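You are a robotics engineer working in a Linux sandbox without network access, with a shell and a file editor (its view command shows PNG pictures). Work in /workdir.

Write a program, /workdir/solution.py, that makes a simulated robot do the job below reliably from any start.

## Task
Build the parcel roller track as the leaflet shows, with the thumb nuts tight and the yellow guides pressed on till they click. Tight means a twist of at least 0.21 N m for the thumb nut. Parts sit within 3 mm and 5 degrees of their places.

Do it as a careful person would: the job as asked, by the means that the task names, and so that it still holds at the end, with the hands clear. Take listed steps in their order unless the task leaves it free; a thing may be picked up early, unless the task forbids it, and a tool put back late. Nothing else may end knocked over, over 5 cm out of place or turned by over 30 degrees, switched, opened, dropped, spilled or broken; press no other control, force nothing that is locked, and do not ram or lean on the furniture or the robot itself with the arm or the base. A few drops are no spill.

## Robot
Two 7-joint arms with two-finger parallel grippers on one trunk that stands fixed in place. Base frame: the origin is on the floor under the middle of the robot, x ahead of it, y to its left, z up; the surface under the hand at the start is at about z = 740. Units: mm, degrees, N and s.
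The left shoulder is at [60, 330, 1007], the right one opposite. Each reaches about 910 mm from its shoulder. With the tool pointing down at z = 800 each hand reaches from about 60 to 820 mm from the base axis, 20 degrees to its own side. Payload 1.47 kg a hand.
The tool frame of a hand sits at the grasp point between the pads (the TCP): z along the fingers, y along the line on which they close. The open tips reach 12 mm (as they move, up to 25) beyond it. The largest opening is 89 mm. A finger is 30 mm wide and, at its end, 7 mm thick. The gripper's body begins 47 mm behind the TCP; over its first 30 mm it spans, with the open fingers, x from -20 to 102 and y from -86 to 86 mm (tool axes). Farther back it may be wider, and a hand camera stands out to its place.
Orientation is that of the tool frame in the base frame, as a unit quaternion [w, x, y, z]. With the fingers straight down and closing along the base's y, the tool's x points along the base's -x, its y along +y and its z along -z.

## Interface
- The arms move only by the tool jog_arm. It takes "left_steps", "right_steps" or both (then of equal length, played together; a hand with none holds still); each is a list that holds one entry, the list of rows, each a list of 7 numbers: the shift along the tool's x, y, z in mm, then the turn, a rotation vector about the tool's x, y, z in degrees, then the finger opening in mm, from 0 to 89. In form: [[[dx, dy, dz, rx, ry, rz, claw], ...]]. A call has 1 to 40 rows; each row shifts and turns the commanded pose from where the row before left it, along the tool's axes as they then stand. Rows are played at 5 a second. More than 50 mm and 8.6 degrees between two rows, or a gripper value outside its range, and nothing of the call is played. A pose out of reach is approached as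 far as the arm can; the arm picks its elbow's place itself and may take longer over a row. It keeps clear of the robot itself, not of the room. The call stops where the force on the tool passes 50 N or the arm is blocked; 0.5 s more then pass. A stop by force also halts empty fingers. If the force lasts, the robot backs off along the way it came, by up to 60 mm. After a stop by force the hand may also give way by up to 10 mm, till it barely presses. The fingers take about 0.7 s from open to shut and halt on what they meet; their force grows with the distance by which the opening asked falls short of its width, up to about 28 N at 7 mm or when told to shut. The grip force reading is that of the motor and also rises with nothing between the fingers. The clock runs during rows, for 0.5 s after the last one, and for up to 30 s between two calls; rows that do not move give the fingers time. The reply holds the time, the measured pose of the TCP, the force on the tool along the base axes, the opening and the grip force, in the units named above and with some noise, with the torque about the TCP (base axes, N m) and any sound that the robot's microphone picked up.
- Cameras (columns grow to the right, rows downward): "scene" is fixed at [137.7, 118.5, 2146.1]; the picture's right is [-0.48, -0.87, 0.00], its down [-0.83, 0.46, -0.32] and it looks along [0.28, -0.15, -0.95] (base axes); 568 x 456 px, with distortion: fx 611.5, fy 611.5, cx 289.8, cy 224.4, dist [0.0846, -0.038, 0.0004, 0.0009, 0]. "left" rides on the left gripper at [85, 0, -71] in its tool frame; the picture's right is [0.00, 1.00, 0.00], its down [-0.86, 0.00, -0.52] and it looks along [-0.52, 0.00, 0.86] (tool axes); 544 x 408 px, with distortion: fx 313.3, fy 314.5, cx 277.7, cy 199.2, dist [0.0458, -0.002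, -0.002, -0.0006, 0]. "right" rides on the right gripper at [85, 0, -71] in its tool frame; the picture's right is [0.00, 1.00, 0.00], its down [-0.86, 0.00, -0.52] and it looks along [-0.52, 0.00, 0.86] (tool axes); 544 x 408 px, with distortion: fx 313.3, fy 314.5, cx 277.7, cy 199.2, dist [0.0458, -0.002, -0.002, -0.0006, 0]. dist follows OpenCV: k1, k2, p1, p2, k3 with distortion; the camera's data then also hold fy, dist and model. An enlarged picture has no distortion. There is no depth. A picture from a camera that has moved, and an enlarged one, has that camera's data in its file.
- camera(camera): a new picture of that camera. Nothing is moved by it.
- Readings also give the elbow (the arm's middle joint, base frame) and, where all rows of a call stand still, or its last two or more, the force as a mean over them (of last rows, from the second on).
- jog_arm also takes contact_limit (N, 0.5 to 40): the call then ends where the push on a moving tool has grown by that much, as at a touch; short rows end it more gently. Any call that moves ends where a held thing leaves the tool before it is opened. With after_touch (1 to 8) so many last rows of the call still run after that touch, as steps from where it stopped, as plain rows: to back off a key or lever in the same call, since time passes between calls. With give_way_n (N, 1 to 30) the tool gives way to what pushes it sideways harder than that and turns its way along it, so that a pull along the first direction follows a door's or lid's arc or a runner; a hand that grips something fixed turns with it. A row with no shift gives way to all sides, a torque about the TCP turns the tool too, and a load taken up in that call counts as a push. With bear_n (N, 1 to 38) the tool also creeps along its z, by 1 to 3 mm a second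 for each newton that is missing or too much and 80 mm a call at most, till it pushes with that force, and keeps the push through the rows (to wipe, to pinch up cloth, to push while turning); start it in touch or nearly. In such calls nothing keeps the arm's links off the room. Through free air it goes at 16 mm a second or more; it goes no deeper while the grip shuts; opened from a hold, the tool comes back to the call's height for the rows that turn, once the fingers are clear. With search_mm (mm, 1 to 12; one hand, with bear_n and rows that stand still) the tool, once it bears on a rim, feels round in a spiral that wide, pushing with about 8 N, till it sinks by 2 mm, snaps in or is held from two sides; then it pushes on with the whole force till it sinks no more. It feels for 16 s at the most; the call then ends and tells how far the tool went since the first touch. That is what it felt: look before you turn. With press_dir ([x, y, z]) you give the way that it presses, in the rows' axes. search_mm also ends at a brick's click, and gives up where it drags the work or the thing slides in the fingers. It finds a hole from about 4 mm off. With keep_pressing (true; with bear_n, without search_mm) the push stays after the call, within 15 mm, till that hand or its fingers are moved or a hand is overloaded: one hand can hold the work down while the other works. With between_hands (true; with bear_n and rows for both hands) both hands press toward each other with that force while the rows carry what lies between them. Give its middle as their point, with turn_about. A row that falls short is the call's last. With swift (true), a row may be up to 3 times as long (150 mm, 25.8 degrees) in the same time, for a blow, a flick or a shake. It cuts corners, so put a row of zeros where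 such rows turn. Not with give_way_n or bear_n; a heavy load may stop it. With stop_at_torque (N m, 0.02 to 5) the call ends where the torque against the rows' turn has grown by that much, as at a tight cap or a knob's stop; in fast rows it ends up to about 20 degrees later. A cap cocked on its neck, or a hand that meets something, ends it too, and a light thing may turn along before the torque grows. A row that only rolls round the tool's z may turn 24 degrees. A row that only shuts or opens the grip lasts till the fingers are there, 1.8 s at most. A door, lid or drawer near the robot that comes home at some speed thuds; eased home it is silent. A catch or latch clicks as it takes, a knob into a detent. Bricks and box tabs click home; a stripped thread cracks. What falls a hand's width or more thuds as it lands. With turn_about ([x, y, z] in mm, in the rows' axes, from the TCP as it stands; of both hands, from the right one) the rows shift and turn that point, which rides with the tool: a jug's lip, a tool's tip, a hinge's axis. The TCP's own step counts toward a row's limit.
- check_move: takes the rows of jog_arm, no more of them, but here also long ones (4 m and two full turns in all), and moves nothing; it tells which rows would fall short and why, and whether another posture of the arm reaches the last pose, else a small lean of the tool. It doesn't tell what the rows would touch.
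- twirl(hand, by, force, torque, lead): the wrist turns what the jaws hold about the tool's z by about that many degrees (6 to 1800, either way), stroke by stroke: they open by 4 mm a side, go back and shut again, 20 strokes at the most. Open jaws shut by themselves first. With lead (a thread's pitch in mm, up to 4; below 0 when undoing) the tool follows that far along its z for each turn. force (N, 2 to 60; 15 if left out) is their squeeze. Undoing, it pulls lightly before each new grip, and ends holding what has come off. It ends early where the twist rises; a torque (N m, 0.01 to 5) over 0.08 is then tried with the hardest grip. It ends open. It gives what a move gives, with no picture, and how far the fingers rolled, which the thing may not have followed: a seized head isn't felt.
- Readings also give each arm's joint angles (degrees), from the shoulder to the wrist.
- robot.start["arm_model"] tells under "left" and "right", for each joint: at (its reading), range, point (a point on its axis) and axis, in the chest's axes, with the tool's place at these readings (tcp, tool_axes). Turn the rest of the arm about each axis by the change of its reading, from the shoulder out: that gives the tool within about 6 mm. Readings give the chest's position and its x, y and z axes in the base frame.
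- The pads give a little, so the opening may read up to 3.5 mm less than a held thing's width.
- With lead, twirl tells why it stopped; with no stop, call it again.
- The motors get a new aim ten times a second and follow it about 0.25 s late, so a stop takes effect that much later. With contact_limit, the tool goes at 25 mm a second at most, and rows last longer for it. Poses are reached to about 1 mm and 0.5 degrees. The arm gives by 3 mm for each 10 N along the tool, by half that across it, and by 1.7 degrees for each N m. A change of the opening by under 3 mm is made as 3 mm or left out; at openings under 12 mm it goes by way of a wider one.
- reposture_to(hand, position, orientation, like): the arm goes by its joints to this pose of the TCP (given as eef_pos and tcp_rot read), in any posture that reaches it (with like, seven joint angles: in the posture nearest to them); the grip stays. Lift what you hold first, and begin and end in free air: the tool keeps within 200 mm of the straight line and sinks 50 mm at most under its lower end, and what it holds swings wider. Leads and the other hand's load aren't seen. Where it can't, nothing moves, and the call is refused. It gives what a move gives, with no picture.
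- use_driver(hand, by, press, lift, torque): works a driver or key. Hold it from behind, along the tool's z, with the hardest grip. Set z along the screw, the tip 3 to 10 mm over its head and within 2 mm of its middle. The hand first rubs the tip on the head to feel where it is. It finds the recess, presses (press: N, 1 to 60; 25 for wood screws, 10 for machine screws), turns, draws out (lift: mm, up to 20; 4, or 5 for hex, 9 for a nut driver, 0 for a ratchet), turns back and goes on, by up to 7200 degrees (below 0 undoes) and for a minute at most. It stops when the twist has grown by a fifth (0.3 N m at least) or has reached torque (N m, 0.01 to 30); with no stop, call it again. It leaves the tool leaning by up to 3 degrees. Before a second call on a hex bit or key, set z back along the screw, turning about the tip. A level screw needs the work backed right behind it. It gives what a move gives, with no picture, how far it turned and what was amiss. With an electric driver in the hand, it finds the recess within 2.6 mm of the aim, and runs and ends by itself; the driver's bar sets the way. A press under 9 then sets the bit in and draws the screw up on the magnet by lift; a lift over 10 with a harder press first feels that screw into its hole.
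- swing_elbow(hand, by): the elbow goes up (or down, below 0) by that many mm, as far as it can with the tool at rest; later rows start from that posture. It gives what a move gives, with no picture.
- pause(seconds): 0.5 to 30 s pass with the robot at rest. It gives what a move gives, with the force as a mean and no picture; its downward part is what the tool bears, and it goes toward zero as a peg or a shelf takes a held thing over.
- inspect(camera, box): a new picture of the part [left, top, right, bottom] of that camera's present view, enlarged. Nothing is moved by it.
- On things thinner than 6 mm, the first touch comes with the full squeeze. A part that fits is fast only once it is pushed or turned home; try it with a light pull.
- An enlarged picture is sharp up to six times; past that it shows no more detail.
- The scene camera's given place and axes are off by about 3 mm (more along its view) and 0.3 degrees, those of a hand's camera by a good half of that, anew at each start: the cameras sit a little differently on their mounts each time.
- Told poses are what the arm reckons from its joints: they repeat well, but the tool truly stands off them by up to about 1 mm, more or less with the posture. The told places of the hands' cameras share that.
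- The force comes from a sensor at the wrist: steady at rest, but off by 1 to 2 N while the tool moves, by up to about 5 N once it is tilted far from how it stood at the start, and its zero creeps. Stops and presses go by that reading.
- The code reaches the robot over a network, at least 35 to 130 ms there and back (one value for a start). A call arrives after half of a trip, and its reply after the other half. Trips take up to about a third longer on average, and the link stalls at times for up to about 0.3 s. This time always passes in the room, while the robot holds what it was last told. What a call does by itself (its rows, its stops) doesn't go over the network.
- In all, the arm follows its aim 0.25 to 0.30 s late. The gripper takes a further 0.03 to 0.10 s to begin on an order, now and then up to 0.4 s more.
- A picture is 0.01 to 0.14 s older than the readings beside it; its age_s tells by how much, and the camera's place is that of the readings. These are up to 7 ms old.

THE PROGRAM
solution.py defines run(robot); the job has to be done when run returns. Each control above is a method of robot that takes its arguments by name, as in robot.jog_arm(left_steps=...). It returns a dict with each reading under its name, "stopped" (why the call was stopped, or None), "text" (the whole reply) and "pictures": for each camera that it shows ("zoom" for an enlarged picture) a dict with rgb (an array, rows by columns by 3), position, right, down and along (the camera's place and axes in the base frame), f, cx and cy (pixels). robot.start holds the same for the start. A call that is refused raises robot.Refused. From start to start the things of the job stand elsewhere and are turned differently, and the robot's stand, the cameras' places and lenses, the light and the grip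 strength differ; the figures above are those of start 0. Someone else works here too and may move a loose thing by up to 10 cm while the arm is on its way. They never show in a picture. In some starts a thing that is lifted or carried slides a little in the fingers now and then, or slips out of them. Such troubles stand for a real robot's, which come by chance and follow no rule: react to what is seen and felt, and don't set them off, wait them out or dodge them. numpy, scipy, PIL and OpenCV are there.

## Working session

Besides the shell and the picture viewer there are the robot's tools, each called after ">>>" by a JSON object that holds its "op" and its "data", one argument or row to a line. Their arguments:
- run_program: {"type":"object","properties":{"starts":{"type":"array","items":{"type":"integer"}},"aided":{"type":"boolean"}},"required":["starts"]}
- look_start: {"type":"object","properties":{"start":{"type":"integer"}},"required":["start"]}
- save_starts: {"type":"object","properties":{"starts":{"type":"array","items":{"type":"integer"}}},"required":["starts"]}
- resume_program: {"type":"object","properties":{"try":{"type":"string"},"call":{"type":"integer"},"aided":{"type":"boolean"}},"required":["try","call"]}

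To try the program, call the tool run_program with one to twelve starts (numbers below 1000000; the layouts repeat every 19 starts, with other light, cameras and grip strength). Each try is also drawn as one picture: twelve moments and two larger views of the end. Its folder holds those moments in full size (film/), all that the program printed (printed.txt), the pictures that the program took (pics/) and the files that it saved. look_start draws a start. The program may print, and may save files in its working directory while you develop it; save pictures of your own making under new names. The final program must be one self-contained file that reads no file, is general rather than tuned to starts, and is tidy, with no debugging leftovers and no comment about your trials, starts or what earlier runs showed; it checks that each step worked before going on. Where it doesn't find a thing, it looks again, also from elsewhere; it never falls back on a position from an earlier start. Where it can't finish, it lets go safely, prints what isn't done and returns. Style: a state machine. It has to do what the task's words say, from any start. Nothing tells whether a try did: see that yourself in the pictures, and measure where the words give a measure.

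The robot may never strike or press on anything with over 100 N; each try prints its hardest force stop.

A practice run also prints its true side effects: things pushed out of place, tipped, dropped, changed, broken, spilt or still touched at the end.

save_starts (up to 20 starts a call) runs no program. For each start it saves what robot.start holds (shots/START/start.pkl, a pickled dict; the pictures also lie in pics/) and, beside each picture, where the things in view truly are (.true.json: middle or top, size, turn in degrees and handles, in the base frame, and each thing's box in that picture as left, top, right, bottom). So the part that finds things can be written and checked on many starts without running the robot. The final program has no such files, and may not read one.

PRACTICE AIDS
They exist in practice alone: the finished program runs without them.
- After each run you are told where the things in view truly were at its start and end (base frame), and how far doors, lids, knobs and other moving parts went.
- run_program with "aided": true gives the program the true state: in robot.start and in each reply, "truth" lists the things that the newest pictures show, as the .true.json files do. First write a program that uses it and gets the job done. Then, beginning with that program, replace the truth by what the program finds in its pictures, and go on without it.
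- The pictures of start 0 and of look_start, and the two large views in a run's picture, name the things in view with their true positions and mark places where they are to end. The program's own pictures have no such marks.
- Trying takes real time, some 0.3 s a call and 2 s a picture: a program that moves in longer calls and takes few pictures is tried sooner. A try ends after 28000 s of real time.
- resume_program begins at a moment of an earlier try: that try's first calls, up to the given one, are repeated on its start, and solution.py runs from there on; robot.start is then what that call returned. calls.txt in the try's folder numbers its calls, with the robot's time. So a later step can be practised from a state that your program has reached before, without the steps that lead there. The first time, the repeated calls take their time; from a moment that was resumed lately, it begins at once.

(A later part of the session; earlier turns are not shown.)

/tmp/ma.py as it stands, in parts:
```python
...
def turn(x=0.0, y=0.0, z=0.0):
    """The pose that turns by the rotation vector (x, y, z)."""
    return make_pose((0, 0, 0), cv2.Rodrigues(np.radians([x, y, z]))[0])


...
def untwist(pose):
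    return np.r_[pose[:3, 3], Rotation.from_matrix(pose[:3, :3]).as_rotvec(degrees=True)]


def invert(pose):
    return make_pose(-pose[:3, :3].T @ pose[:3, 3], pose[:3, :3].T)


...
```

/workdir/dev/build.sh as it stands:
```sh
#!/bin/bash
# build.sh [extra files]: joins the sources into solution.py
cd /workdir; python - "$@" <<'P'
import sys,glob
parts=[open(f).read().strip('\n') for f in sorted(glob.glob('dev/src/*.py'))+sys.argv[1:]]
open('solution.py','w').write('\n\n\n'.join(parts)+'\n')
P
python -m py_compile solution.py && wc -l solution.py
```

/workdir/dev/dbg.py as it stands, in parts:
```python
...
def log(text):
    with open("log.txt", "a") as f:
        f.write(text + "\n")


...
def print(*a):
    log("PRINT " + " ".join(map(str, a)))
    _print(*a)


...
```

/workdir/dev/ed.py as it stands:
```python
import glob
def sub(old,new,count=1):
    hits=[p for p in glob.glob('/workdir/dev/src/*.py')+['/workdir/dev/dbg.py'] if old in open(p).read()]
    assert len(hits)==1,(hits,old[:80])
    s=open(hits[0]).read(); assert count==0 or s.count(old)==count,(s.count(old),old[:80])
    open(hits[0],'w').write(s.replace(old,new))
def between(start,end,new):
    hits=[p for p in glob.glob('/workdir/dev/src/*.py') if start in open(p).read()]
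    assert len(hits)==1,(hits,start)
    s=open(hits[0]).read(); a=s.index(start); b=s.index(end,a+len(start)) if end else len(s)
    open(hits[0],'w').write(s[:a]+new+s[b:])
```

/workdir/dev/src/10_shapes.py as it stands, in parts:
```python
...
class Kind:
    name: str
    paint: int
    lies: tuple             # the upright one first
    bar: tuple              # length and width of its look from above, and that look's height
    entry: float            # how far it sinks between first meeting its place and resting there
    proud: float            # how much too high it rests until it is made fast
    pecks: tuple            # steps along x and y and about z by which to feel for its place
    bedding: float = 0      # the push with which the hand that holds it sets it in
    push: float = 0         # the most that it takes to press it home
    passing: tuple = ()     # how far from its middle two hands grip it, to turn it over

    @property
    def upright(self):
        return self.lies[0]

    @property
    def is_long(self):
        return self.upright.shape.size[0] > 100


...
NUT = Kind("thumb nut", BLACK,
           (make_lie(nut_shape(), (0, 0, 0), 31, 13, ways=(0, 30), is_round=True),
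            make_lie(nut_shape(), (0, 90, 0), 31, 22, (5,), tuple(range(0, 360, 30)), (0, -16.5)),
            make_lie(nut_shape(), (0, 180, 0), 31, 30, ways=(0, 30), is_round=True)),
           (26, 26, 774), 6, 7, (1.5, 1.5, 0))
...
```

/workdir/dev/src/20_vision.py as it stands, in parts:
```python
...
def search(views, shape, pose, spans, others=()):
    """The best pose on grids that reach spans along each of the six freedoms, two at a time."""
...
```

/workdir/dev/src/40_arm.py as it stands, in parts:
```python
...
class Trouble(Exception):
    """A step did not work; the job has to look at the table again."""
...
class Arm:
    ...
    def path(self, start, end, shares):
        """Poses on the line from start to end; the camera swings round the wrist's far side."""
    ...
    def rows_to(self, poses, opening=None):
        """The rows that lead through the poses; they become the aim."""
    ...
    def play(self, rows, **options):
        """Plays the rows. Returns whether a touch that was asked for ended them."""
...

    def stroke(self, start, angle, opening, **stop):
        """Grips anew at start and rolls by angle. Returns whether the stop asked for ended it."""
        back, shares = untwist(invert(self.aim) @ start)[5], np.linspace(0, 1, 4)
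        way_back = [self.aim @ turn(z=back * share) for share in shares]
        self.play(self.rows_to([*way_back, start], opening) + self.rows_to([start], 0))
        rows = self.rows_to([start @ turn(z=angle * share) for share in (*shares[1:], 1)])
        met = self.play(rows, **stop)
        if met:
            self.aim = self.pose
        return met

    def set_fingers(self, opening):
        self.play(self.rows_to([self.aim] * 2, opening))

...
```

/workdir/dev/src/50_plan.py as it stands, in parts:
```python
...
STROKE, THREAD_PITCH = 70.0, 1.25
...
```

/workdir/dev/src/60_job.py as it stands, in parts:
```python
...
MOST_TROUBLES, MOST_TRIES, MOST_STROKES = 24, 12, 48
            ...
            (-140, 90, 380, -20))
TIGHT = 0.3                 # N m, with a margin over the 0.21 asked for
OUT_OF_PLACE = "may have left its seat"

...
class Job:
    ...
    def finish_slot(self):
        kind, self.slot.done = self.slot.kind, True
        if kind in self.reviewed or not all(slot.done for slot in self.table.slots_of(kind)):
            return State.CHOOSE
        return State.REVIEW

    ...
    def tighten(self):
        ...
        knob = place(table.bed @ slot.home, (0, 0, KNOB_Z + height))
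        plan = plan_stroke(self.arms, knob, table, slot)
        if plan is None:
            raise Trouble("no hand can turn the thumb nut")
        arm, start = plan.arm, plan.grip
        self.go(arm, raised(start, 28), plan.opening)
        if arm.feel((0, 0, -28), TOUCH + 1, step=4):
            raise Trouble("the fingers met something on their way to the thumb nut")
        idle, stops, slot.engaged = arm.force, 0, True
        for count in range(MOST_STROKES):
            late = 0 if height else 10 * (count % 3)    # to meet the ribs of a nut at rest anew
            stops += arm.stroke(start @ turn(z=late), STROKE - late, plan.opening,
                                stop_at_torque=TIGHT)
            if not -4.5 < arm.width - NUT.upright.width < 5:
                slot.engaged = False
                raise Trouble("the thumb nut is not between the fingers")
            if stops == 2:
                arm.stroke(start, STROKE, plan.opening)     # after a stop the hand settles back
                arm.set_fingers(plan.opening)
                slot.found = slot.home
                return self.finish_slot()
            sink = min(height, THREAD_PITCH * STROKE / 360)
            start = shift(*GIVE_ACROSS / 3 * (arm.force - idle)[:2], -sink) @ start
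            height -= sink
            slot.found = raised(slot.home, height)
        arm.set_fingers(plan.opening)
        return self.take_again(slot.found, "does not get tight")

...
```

```bash
cd /workdir; for r in 033 034 035; do echo == $r; cut -c1-190 runs/${r}_start134/log.txt; done; tail -25 runs/035_start134/solution.py | head -5; grep -n "def exp\|def _exp" -A40 runs/035_start134/solution.py | head -70
```

```text
== 033
   #1 camera right
   #2 t=416.5 jog_arm r n=6  p=[668.6, -121.2, 807.3] F=[-0.7, -0.2, 0.1] T=[-0.05, -0.05, 0.03] w=30.0  
   #3 camera right
   #4 t=418.1 jog_arm r n=5  p=[668.4, -121.4, 807.4] F=[-1.0, 0.8, -0.2] T=[-0.16, -0.37, 0.05] w=30.0  
   #5 camera right
   #6 t=420.8 jog_arm r n=6  p=[668.4, -121.1, 807.6] F=[2.2, 2.1, -0.4] T=[-0.12, 0.18, -0.05] w=30.5  
   #7 camera right
   #8 t=422.4 jog_arm r n=5  p=[668.8, -120.7, 807.6] F=[-1.0, 0.9, 0.4] T=[-0.07, -0.18, 0.21] w=30.0  
   #9 camera right
   #10 t=425.0 jog_arm r n=6  p=[668.5, -121.4, 807.8] F=[-1.0, 0.5, -0.5] T=[0.2, -0.31, -0.06] w=30.8  
   #11 camera right
   #12 t=426.7 jog_arm r n=5  p=[669.0, -120.5, 807.7] F=[0.4, 1.9, 0.8] T=[0.04, 0.23, 0.09] w=30.5  
   #13 camera right
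   #14 t=429.7 jog_arm r n=6  p=[668.1, -121.4, 806.8] F=[-1.5, 0.1, -0.4] T=[0.01, -0.42, 0.07] w=30.5  
   #15 camera right
   #16 t=431.3 jog_arm r n=5  p=[668.0, -121.1, 807.0] F=[-2.8, -0.1, 0.9] T=[-0.1, -0.17, 0.14] w=30.5  
   #17 camera right
   #18 t=433.9 jog_arm r n=6  p=[667.9, -121.3, 807.4] F=[-3.2, -1.0, 1.8] T=[-0.09, 0.28, 0.0] w=30.8  
   #19 camera right
   #20 t=435.8 jog_arm r n=5  p=[668.3, -120.9, 807.3] F=[0.8, 3.1, -0.2] T=[0.04, 0.22, 0.05] w=30.5  
   #21 camera right
   #22 t=438.4 jog_arm r n=6  p=[668.3, -121.8, 807.3] F=[-3.2, -1.5, 1.6] T=[0.11, -0.28, 0.07] w=30.8  
   #23 camera right
   #24 t=440.0 jog_arm r n=5  p=[668.3, -119.6, 806.9] F=[3.1, 3.4, -0.3] T=[0.0, -0.21, 0.2] w=30.5  
   #25 camera right
   #26 t=442.9 jog_arm r n=6  p=[667.4, -121.6, 807.4] F=[-5.4, -1.1, 3.1] T=[-0.29, 0.13, -0.15] w=30.5  
   #27 camera right
   #28 t=444.5 jog_arm r n=5  p=[667.9, -120.1, 807.2] F=[0.1, 2.4, -0.1] T=[0.12, 0.24, 0.13] w=30.5  
   #29 camera right
   #30 t=447.2 jog_arm r n=6  p=[667.7, -121.6, 807.0] F=[-4.9, -1.7, 1.2] T=[0.09, -0.22, -0.05] w=30.8  
   #31 camera right
   #32 t=448.9 jog_arm r n=5  p=[667.8, -119.9, 806.6] F=[-0.2, 4.1, -0.4] T=[-0.17, -0.3, 0.19] w=30.8  
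   #33 camera right
   #34 t=451.7 jog_arm r n=6  p=[666.9, -120.9, 807.7] F=[-3.1, 0.1, 0.8] T=[-0.11, 0.45, -0.07] w=30.8  
   #35 camera right
   #36 t=453.3 jog_arm r n=5  p=[667.5, -120.3, 807.4] F=[-1.5, 3.3, -0.1] T=[-0.11, -0.22, 0.21] w=30.8  
   #37 camera right
   #38 t=456.1 jog_arm r n=6  p=[666.9, -121.4, 807.0] F=[-4.6, 0.1, 0.9] T=[0.01, -0.25, -0.05] w=30.8  
   #39 camera right
   #40 t=457.8 jog_arm r n=5  p=[667.3, -120.6, 806.9] F=[-4.3, 0.6, -0.3] T=[0.06, 0.08, 0.27] w=30.8  
   #41 camera right
== 034
   #1 t=416.5 jog_arm r n=6  p=[668.6, -121.6, 807.8] F=[-0.1, 0.6, -0.2] T=[-0.07, -0.05, 0.04] w=30.0  
   #2 t=417.2 jog_arm r n=1  p=[668.6, -121.6, 807.7] F=[0.4, 0.2, -0.3] T=[-0.07, 0.01, 0.07] w=30.0  
   #3 t=418.1 jog_arm r n=1  p=[668.5, -121.6, 807.7] F=[0.3, 1.1, -0.4] T=[-0.08, -0.06, 0.16] w=30.0  
   #4 t=418.9 jog_arm r n=1  p=[668.5, -121.6, 807.7] F=[-1.6, -0.7, 1.3] T=[-0.06, -0.02, 0.25] w=30.0  
   #5 t=419.6 jog_arm r n=1  p=[668.5, -121.5, 807.7] F=[0.7, 0.8, -0.1] T=[-0.03, -0.11, 0.35] w=30.0  
   #6 t=420.4 jog_arm r n=1  p=[668.5, -121.3, 807.7] F=[-0.2, 0.7, 0.0] T=[-0.11, -0.07, 0.52] w=30.0  
   #7 t=421.2 jog_arm r n=1  p=[668.7, -120.8, 807.6] F=[0.5, 0.9, -0.3] T=[-0.05, -0.11, 0.62] w=30.5  
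   #8 t=422.0 jog_arm r n=1  p=[668.8, -121.1, 807.6] F=[-0.8, -0.5, 0.7] T=[-0.06, 0.02, 0.6] w=30.5  
   #9 t=422.7 jog_arm r n=1  p=[668.9, -120.7, 807.5] F=[0.9, 1.7, -0.4] T=[-0.05, -0.11, 0.46] w=30.8  
   #10 t=423.5 jog_arm r n=1  p=[668.5, -121.6, 807.5] F=[0.0, 0.5, -0.2] T=[-0.07, 0.05, 0.36] w=30.8  
   #11 t=424.3 jog_arm r n=1  p=[668.5, -121.3, 807.4] F=[0.2, 0.8, -0.2] T=[-0.06, -0.02, 0.21] w=30.5  
   #12 t=425.1 jog_arm r n=1  p=[668.5, -121.4, 807.4] F=[-0.1, 0.3, -0.3] T=[0.0, -0.02, 0.47] w=30.0  
   #13 camera right
   #14 t=427.7 jog_arm r n=6  p=[668.4, -121.2, 807.5] F=[-3.1, -1.2, 2.2] T=[0.18, -0.26, -0.16] w=30.8  
   #15 t=428.4 jog_arm r n=1  p=[668.4, -121.2, 807.5] F=[0.3, 0.8, -0.1] T=[-0.06, -0.02, 0.31] w=30.0  
   #16 t=429.2 jog_arm r n=1  p=[668.2, -120.8, 807.3] F=[0.1, 0.5, -0.1] T=[-0.09, 0.0, 0.61] w=30.5  
   #17 t=430.0 jog_arm r n=1  p=[668.5, -121.7, 807.5] F=[-0.7, 0.1, 0.8] T=[-0.01, -0.05, 0.52] w=30.8  
   #18 t=430.8 jog_arm r n=1  p=[668.4, -121.4, 807.4] F=[0.6, 0.9, -0.5] T=[-0.02, -0.06, 0.43] w=30.8  
   #19 t=431.5 jog_arm r n=1  p=[668.4, -121.3, 807.4] F=[0.6, 0.9, 0.0] T=[-0.05, 0.03, 0.35] w=30.8  
   #20 t=432.3 jog_arm r n=1  p=[668.5, -122.0, 807.4] F=[-0.8, 0.1, 0.1] T=[-0.12, 0.06, 0.34] w=30.0  
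   #21 t=433.9 jog_arm r n=1  p=[668.6, -120.6, 807.4] F=[0.8, 1.6, 0.1] T=[0.13, 0.38, 0.37] w=30.5  
   #22 t=434.9 jog_arm r n=1  p=[668.4, -121.9, 807.4] F=[-1.4, 2.0, 0.3] T=[0.0, -0.05, 0.48] w=30.8  
   #23 t=436.5 jog_arm r n=1  p=[668.1, -122.8, 807.2] F=[-2.7, -2.6, 1.0] T=[0.04, 0.35, 0.12] w=30.8  
   #24 t=437.2 jog_arm r n=1  p=[668.6, -121.4, 807.5] F=[-2.3, -1.2, 0.5] T=[-0.08, -0.07, 0.33] w=30.8  
   #25 t=438.8 jog_arm r n=1  p=[669.0, -120.3, 807.0] F=[7.1, 3.2, -0.1] T=[-0.06, -0.07, 0.14] w=30.0  
   #26 camera right
   #27 jog_arm REFUSED row 2 steps farther than a row can; nothing moved
== 035
   #1 t=195.2 jog_arm r n=36 {'stop_at_torque': 0.3} p=[795.9, -122.5, 811.8] F=[1.9, 0.5, -0.7] T=[-0.11, -0.29, -0.04] w=32.1  
   #2 camera right
   #3 t=206.2 jog_arm r n=36 {'stop_at_torque': 0.3} p=[796.1, -122.5, 810.4] F=[2.5, 1.9, -0.9] T=[-0.15, -0.24, 0.0] w=31.6  
   #4 camera right
   #5 t=217.9 jog_arm r n=36 {'stop_at_torque': 0.3} p=[795.5, -122.8, 810.7] F=[-1.0, -0.2, 0.0] T=[-0.14, -0.14, -0.05] w=31.6  
   #6 camera right
   #7 t=228.9 jog_arm r n=36 {'stop_at_torque': 0.3} p=[795.5, -123.0, 810.0] F=[-0.5, -0.5, 0.6] T=[0.03, -0.07, -0.03] w=31.6  
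   #8 camera right
   #9 t=240.1 jog_arm r n=36 {'stop_at_torque': 0.3} p=[795.3, -123.2, 808.5] F=[-0.3, 0.9, -0.3] T=[-0.17, -0.15, 0.0] w=32.1  
   #10 camera right
   #11 t=251.1 jog_arm r n=36 {'stop_at_torque': 0.3} p=[795.6, -122.8, 808.3] F=[2.4, 2.2, -0.5] T=[-0.07, -0.15, 0.03] w=32.4  
   #12 camera right
   #13 t=262.1 jog_arm r n=36 {'stop_at_torque': 0.3} p=[795.4, -122.9, 807.0] F=[2.3, 1.0, -0.4] T=[-0.05, -0.15, 0.01] w=32.4  
   #14 camera right
   #15 t=267.7 jog_arm r n=36 {'stop_at_torque': 0.3} p=[795.4, -122.9, 807.4] F=[1.3, 0.6, 0.9] T=[0.2, 0.19, -0.16] w=32.1 stopped in row 17 (right hand): the torque grew by the amount ask
   #16 camera right
   #17 t=278.3 jog_arm r n=36 {'stop_at_torque': 0.3} p=[795.1, -122.6, 806.3] F=[1.1, -0.4, 0.6] T=[-0.06, 0.24, 0.48] w=32.4  
   #18 camera right
   #19 t=281.4 jog_arm r n=36 {'stop_at_torque': 0.3} p=[795.4, -123.6, 805.6] F=[0.4, -0.9, -0.4] T=[0.09, 0.0, -0.3] w=32.7 stopped in row 7 (right hand): the torque grew by the amount ask
   #20 camera right
   #21 t=292.4 jog_arm r n=36 {'stop_at_torque': 0.3} p=[795.1, -122.2, 807.0] F=[4.9, 0.6, -0.5] T=[-0.05, 0.11, 0.35] w=32.4  
   #22 camera right
   #23 t=295.5 jog_arm r n=36 {'stop_at_torque': 0.3} p=[793.4, -122.5, 806.0] F=[-1.1, 0.3, -0.7] T=[-0.19, 0.13, -0.05] w=32.4 stopped in row 7 (right hand): the torque grew by the amount 
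   #24 camera right
   #25 t=297.8 jog_arm r n=36 {'stop_at_torque': 0.3} p=[794.3, -125.2, 808.1] F=[-2.8, 0.4, 1.5] T=[0.2, -0.03, -0.38] w=32.4 stopped in row 8 (right hand): the torque grew by the amount as
   #26 camera right

def run(robot):
    spy=_Spy(robot)
    job,state,_,_=_load('/workdir/runs/032_start134/snap/0149_TIGHTEN.pkl',spy)
    arm=job.arms[0]; arm.reading=robot.start; arm.aim=arm.pose; arm.opening=42
```

```bash
cd /workdir; rm -rf /tmp/src_038; cp -r dev/src /tmp/src_038; python - <<'E'
import sys; sys.path.insert(0,'dev')
from ed import *
between('    def stroke(self','    def set_fingers','''    def grip_anew(self, start, opening):
        """Opens the fingers, rolls back to start and shuts them there."""
        back = untwist(invert(self.aim) @ start)[5]
        way_back = [self.aim @ turn(z=back * share) for share in np.linspace(0, 1, 4)]
        self.play(self.rows_to([*way_back, start], opening) + self.rows_to([start], 0))

    def stroke(self, angle, torque):
        """Rolls by angle. Returns whether it met this torque on the way."""
        rows = self.rows_to([self.aim @ turn(z=angle * share) for share in (1 / 3, 2 / 3, 1, 1)])
        met = self.play(rows, stop_at_torque=torque)
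        if met:
            self.aim = self.pose
        return met

    def wring(self, angle, torque):
        """Rolls by angle at most, in small steps, till the upward torque reads this much at rest."""
        for _ in range(round(angle / 3.5)):
            self.play(self.rows_to([self.aim @ turn(z=3.5)]))
            if self.torque[2] >= torque:
                return True
        return False

''')
sub('''    @property
    def parked(self):''','''    @property
    def torque(self):
        return np.array(self.reading[self.side + "_wrist_torque"], float)

    @property
    def parked(self):''')
between('''        idle, stops, slot.engaged = arm.force, 0, True''','''            sink = min(''','''        idle, tight, slot.engaged = arm.force, arm.torque[2] + TIGHT, True
        for count in range(MOST_STROKES):
            late = 0 if height else 10 * (count % 3)    # to meet the ribs of a nut at rest anew
            arm.grip_anew(start @ turn(z=late), plan.opening)
            if not -4.5 < arm.width - NUT.upright.width < 5:
                slot.engaged = False
                raise Trouble("the thumb nut is not between the fingers")
            if arm.stroke(STROKE - late, SEATED):
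                arm.grip_anew(start, plan.opening)
                if arm.wring(STROKE, tight):
                    arm.set_fingers(plan.opening)
                    slot.found = slot.home
                    return self.finish_slot()
''')
sub('''TIGHT = 0.3                 # N m, with a margin over the 0.21 asked for
''','''SEATED, TIGHT = 0.25, 0.34  # N m; the second has a margin over the 0.21 asked for
''')
E
sed -n '/def tighten/,/def press/p' dev/src/60_job.py
echo '{"troubles":9,"clock":3500,"until":6,"resume":"/workdir/runs/038_start201/snap/0109_TIGHTEN.pkl"}' > dev/conf.json; dev/build.sh dev/dbg.py
cat > dev/tq.py <<'E'
import sys,re
for run in sys.argv[1:]:
    lines=open(f'/workdir/runs/{run}/log.txt').read().split('\n')+['END']
    cur=None; res=[]
    for l in lines:
        if l.startswith('TIGHTEN'): cur=[]
        elif cur is not None and l.startswith('   #'): cur.append(l)
        elif cur is not None and l and not l.startswith(' '):
            tz=lambda c: re.search(r'T=\[.*?, .*?, (.*?)\]',c)[1]
            turns=[c for c in cur if 'stop_at_torque' in c]
            hits=[i+1 for i,c in enumerate(turns) if 'grew' in c]
            res.append(f"{hits} {' '.join(tz(c) for c in cur if ' n=1 ' in c).replace('0.','.')} z{tz(cur[-1])}")
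            cur=None
    print(run,' | '.join(res), 'CRACK' if any('crack' in l for l in lines) else '')
E
```

```text
    def tighten(self):
        slot, table = self.slot, self.table
        height = float(np.clip(slot.found[2, 3] - slot.home[2, 3], 0, NUT.proud))
        knob = place(table.bed @ slot.home, (0, 0, KNOB_Z + height))
        plan = plan_stroke(self.arms, knob, table, slot)
        if plan is None:
            raise Trouble("no hand can turn the thumb nut")
        arm, start = plan.arm, plan.grip
        self.go(arm, raised(start, 28), plan.opening)
        if arm.feel((0, 0, -28), TOUCH + 1, step=4):
            raise Trouble("the fingers met something on their way to the thumb nut")
        idle, tight, slot.engaged = arm.force, arm.torque[2] + TIGHT, True
        for count in range(MOST_STROKES):
            late = 0 if height else 10 * (count % 3)    # to meet the ribs of a nut at rest anew
            arm.grip_anew(start @ turn(z=late), plan.opening)
            if not -4.5 < arm.width - NUT.upright.width < 5:
                slot.engaged = False
                raise Trouble("the thumb nut is not between the fingers")
            if arm.stroke(STROKE - late, SEATED):
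                arm.grip_anew(start, plan.opening)
                if arm.wring(STROKE, tight):
                    arm.set_fingers(plan.opening)
                    slot.found = slot.home
                    return self.finish_slot()
            sink = min(height, THREAD_PITCH * STROKE / 360)
            start = shift(*GIVE_ACROSS / 3 * (arm.force - idle)[:2], -sink) @ start
            height -= sink
            slot.found = raised(slot.home, height)
        arm.set_fingers(plan.opening)
        return self.take_again(slot.found, "does not get tight")

    def press(self):
2313 solution.py
```

>>> {"op": "resume_program", "data": {
  "try": "runs/038_start201",
  "call": 109
}}

```text
start 201: the program ran to its end; ended at 849 s after 326 calls; force stops 0; side effects: none; picture: runs/039_start201/film.png
truly, at the start (base frame, mm): notched rail middle [635.0, -305.0, 766.0], turned 0.0 degrees; notched rail middle [635.0, -365.0, 766.0], turned 0.0 degrees; steel roller middle [723.0, 170.0, 761.0], turned -90.0 degrees; steel roller middle [547.0, 170.0, 761.0], turned -90.0 degrees; steel roller middle [723.0, 228.0, 761.0], turned -90.0 degrees; steel roller middle [547.0, 228.0, 761.0], turned -90.0 degrees; steel roller middle [723.0, 286.0, 761.0], turned -90.0 degrees; steel roller middle [547.0, 286.0, 761.0], turned -90.0 degrees; steel roller middle [723.0, 344.0, 761.0], turned -90.0 degrees; end stop middle [520.0, -210.0, 780.0], turned -90.0 degrees; side guide middle [709.0, -456.0, 759.0], turned -170.0 degrees; side guide middle [705.0, -560.0, 750.0], turned 171.0 degrees; thumb nut middle [546.0, 341.0, 767.0], turned 36.0 degrees; thumb nut middle [520.0, 2.0, 767.0], turned 90.0 degrees; thumb nut middle [494.0, 50.0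, 767.0], turned -17.0 degrees; thumb nut middle [569.0, -252.0, 767.0], turned -100.0 degrees
truly, at the end (base frame, mm): notched rail middle [750.0, -69.0, 773.0], turned 90.0 degrees; notched rail middle [618.0, -69.0, 773.0], turned 90.0 degrees; steel roller middle [723.0, 171.0, 761.0], turned -90.0 degrees; steel roller middle [547.0, 170.0, 761.0], turned -90.0 degrees; steel roller middle [723.0, 229.0, 761.0], turned -90.0 degrees; steel roller middle [547.0, 228.0, 761.0], turned -90.0 degrees; steel roller middle [723.0, 287.0, 761.0], turned -90.0 degrees; steel roller middle [547.0, 286.0, 761.0], turned -90.0 degrees; steel roller middle [723.0, 345.0, 761.0], turned -90.0 degrees; end stop middle [520.0, -210.0, 780.0], turned -90.0 degrees; side guide middle [709.0, -455.0, 759.0], turned -170.0 degrees; side guide middle [705.0, -560.0, 750.0], turned 171.0 degrees; thumb nut middle [618.0, -221.0, 778.0], turned 68.0 degrees; thumb nut middle [618.0, 83.0, 778.0], turned -24.0 degrees; thumb nut middle [750.0, -221.0, 778.0], turned -140.0 degrees; track board middle [635.0, -70.0, 750.0], turned -90.0 degrees
t=848 calls=435 pics=62 cpu=11 troubles=0 done=xxxxxx.......... []
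```

```bash
cd /workdir; python dev/tq.py 039_start201; awk '/^TIGHTEN/{c++} c==3' runs/039_start201/log.txt | grep '^   #' | sed -n '58,85p' | cut -c1-170
```

```text
039_start201 [31] .25 .26 .36 z0.0 | [32] .34 z-0.01 | [31] .13 .26 .33 .4 z0.01 | [32] .4 z0.01 
   #339 t=662.0 jog_arm l n=4 {'stop_at_torque': 0.25} p=[746.8, 83.3, 806.9] F=[-2.2, -0.7, 0.3] T=[-0.09, 0.1, 0.1] w=31.6  
   #340 t=665.1 jog_arm l n=6  p=[748.4, 84.0, 806.9] F=[1.7, -0.1, 0.9] T=[-0.03, 0.01, 0.0] w=31.2  
   #341 t=667.7 jog_arm l n=4 {'stop_at_torque': 0.25} p=[747.4, 84.0, 806.6] F=[-2.8, 2.3, 2.2] T=[0.17, 0.33, 0.01] w=31.6  
   #342 t=671.5 jog_arm l n=6  p=[748.4, 83.2, 806.3] F=[-0.8, -0.1, 0.8] T=[-0.01, 0.07, 0.0] w=31.2  
   #343 t=672.9 jog_arm l n=4 {'stop_at_torque': 0.25} p=[747.2, 83.6, 806.3] F=[-4.2, 0.0, 1.3] T=[-0.02, 0.19, 0.04] w=31.2  
   #344 t=675.9 jog_arm l n=6  p=[748.4, 84.0, 806.8] F=[1.0, -0.1, 0.3] T=[-0.02, -0.01, 0.0] w=31.6  
   #345 t=677.2 jog_arm l n=4 {'stop_at_torque': 0.25} p=[748.1, 85.2, 807.1] F=[4.9, -0.1, 0.0] T=[0.23, 0.19, -0.14] w=30.8 stopped in row 4 (left hand): the torque gre
   #346 t=680.4 jog_arm l n=6  p=[748.7, 83.6, 805.8] F=[1.2, 2.0, 1.8] T=[0.03, 0.01, -0.04] w=31.6  
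   #347 t=681.2 jog_arm l n=1  p=[748.6, 83.7, 805.8] F=[2.5, 2.0, 0.9] T=[-0.12, 0.16, 0.13] w=31.6  
   #348 t=682.0 jog_arm l n=1  p=[748.7, 83.6, 805.8] F=[3.4, 1.7, 1.3] T=[-0.32, 0.27, 0.26] w=31.6  
   #349 t=682.8 jog_arm l n=1  p=[748.6, 83.7, 805.8] F=[4.5, 1.3, 0.9] T=[-0.35, 0.35, 0.33] w=31.6  
   #350 t=683.5 jog_arm l n=1  p=[748.4, 83.8, 805.7] F=[4.4, 1.6, 0.7] T=[-0.34, 0.35, 0.4] w=32.0  
   #351 t=685.6 jog_arm l n=2  p=[748.4, 83.8, 805.7] F=[0.4, -0.2, 0.2] T=[0.02, 0.07, 0.01] w=42.4  
   #352 t=689.5 jog_arm l n=16  p=[486.7, 56.2, 849.3] F=[0.0, -0.1, 0.0] T=[0.0, 0.02, 0.01] w=88.8  
   #353 camera left
   #354 t=692.6 jog_arm l n=2  p=[494.9, 50.7, 850.4] F=[0.0, -0.3, -0.1] T=[0.04, 0.0, 0.0] w=50.8  
   #355 camera left
   #356 t=694.1 jog_arm l n=3  p=[495.0, 50.8, 816.3] F=[0.1, 0.0, 0.0] T=[-0.01, 0.02, 0.01] w=50.8  
   #357 t=695.6 jog_arm l n=5 {'contact_limit': 4.0} p=[495.4, 50.8, 797.3] F=[-0.1, -0.1, 0.4] T=[0.0, -0.01, 0.01] w=50.8  
   #358 t=697.0 jog_arm l n=2  p=[495.6, 50.8, 798.6] F=[0.1, -0.1, 0.3] T=[-0.04, -0.01, 0.01] w=30.8  
   #359 t=698.4 jog_arm l n=4 {'contact_limit': np.float64(7.3)} p=[495.1, 51.0, 809.4] F=[0.0, 0.1, -0.1] T=[-0.02, 0.01, 0.0] w=30.8  
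   #360 t=701.3 jog_arm l n=10  p=[618.5, 83.4, 831.8] F=[-0.5, 0.0, -0.4] T=[-0.01, -0.09, 0.0] w=30.8  
   #361 camera left
   #362 t=702.5 jog_arm l n=2  p=[619.6, 82.8, 827.1] F=[0.0, 0.0, -0.2] T=[0.0, 0.01, 0.01] w=30.8  
   #363 t=704.4 jog_arm l n=10 {'contact_limit': 3.0} p=[619.2, 83.0, 816.8] F=[-0.1, 0.0, 0.5] T=[-0.02, 0.03, 0.01] w=30.8 stopped in row 7 (left hand): the force on th
   #364 t=705.6 jog_arm l n=2  p=[619.8, 82.3, 816.8] F=[0.1, 0.0, 0.3] T=[-0.01, 0.02, 0.01] w=36.9  
   #365 t=707.9 jog_arm l n=8  p=[590.6, 99.8, 863.2] F=[0.2, 0.0, -0.2] T=[-0.01, 0.02, 0.01] w=88.8  
   #366 camera left
```

```bash
cd /workdir; echo '{"troubles":99,"clock":3500}' > dev/conf.json; dev/build.sh dev/dbg.py; rm -rf runs/0[01]*/snap runs/02*/snap; cat > dev/end.py <<'E'
# end.py runs: last line of each run and its troubles
import sys
for run in sys.argv[1:]:
    L=open(f'/workdir/runs/{run}/printed.txt').read().strip().split('\n')
    print(run,L[-1][:100]); [print('    ',l[:110]) for l in L[:-1]]
E
```

```text
2313 solution.py
```

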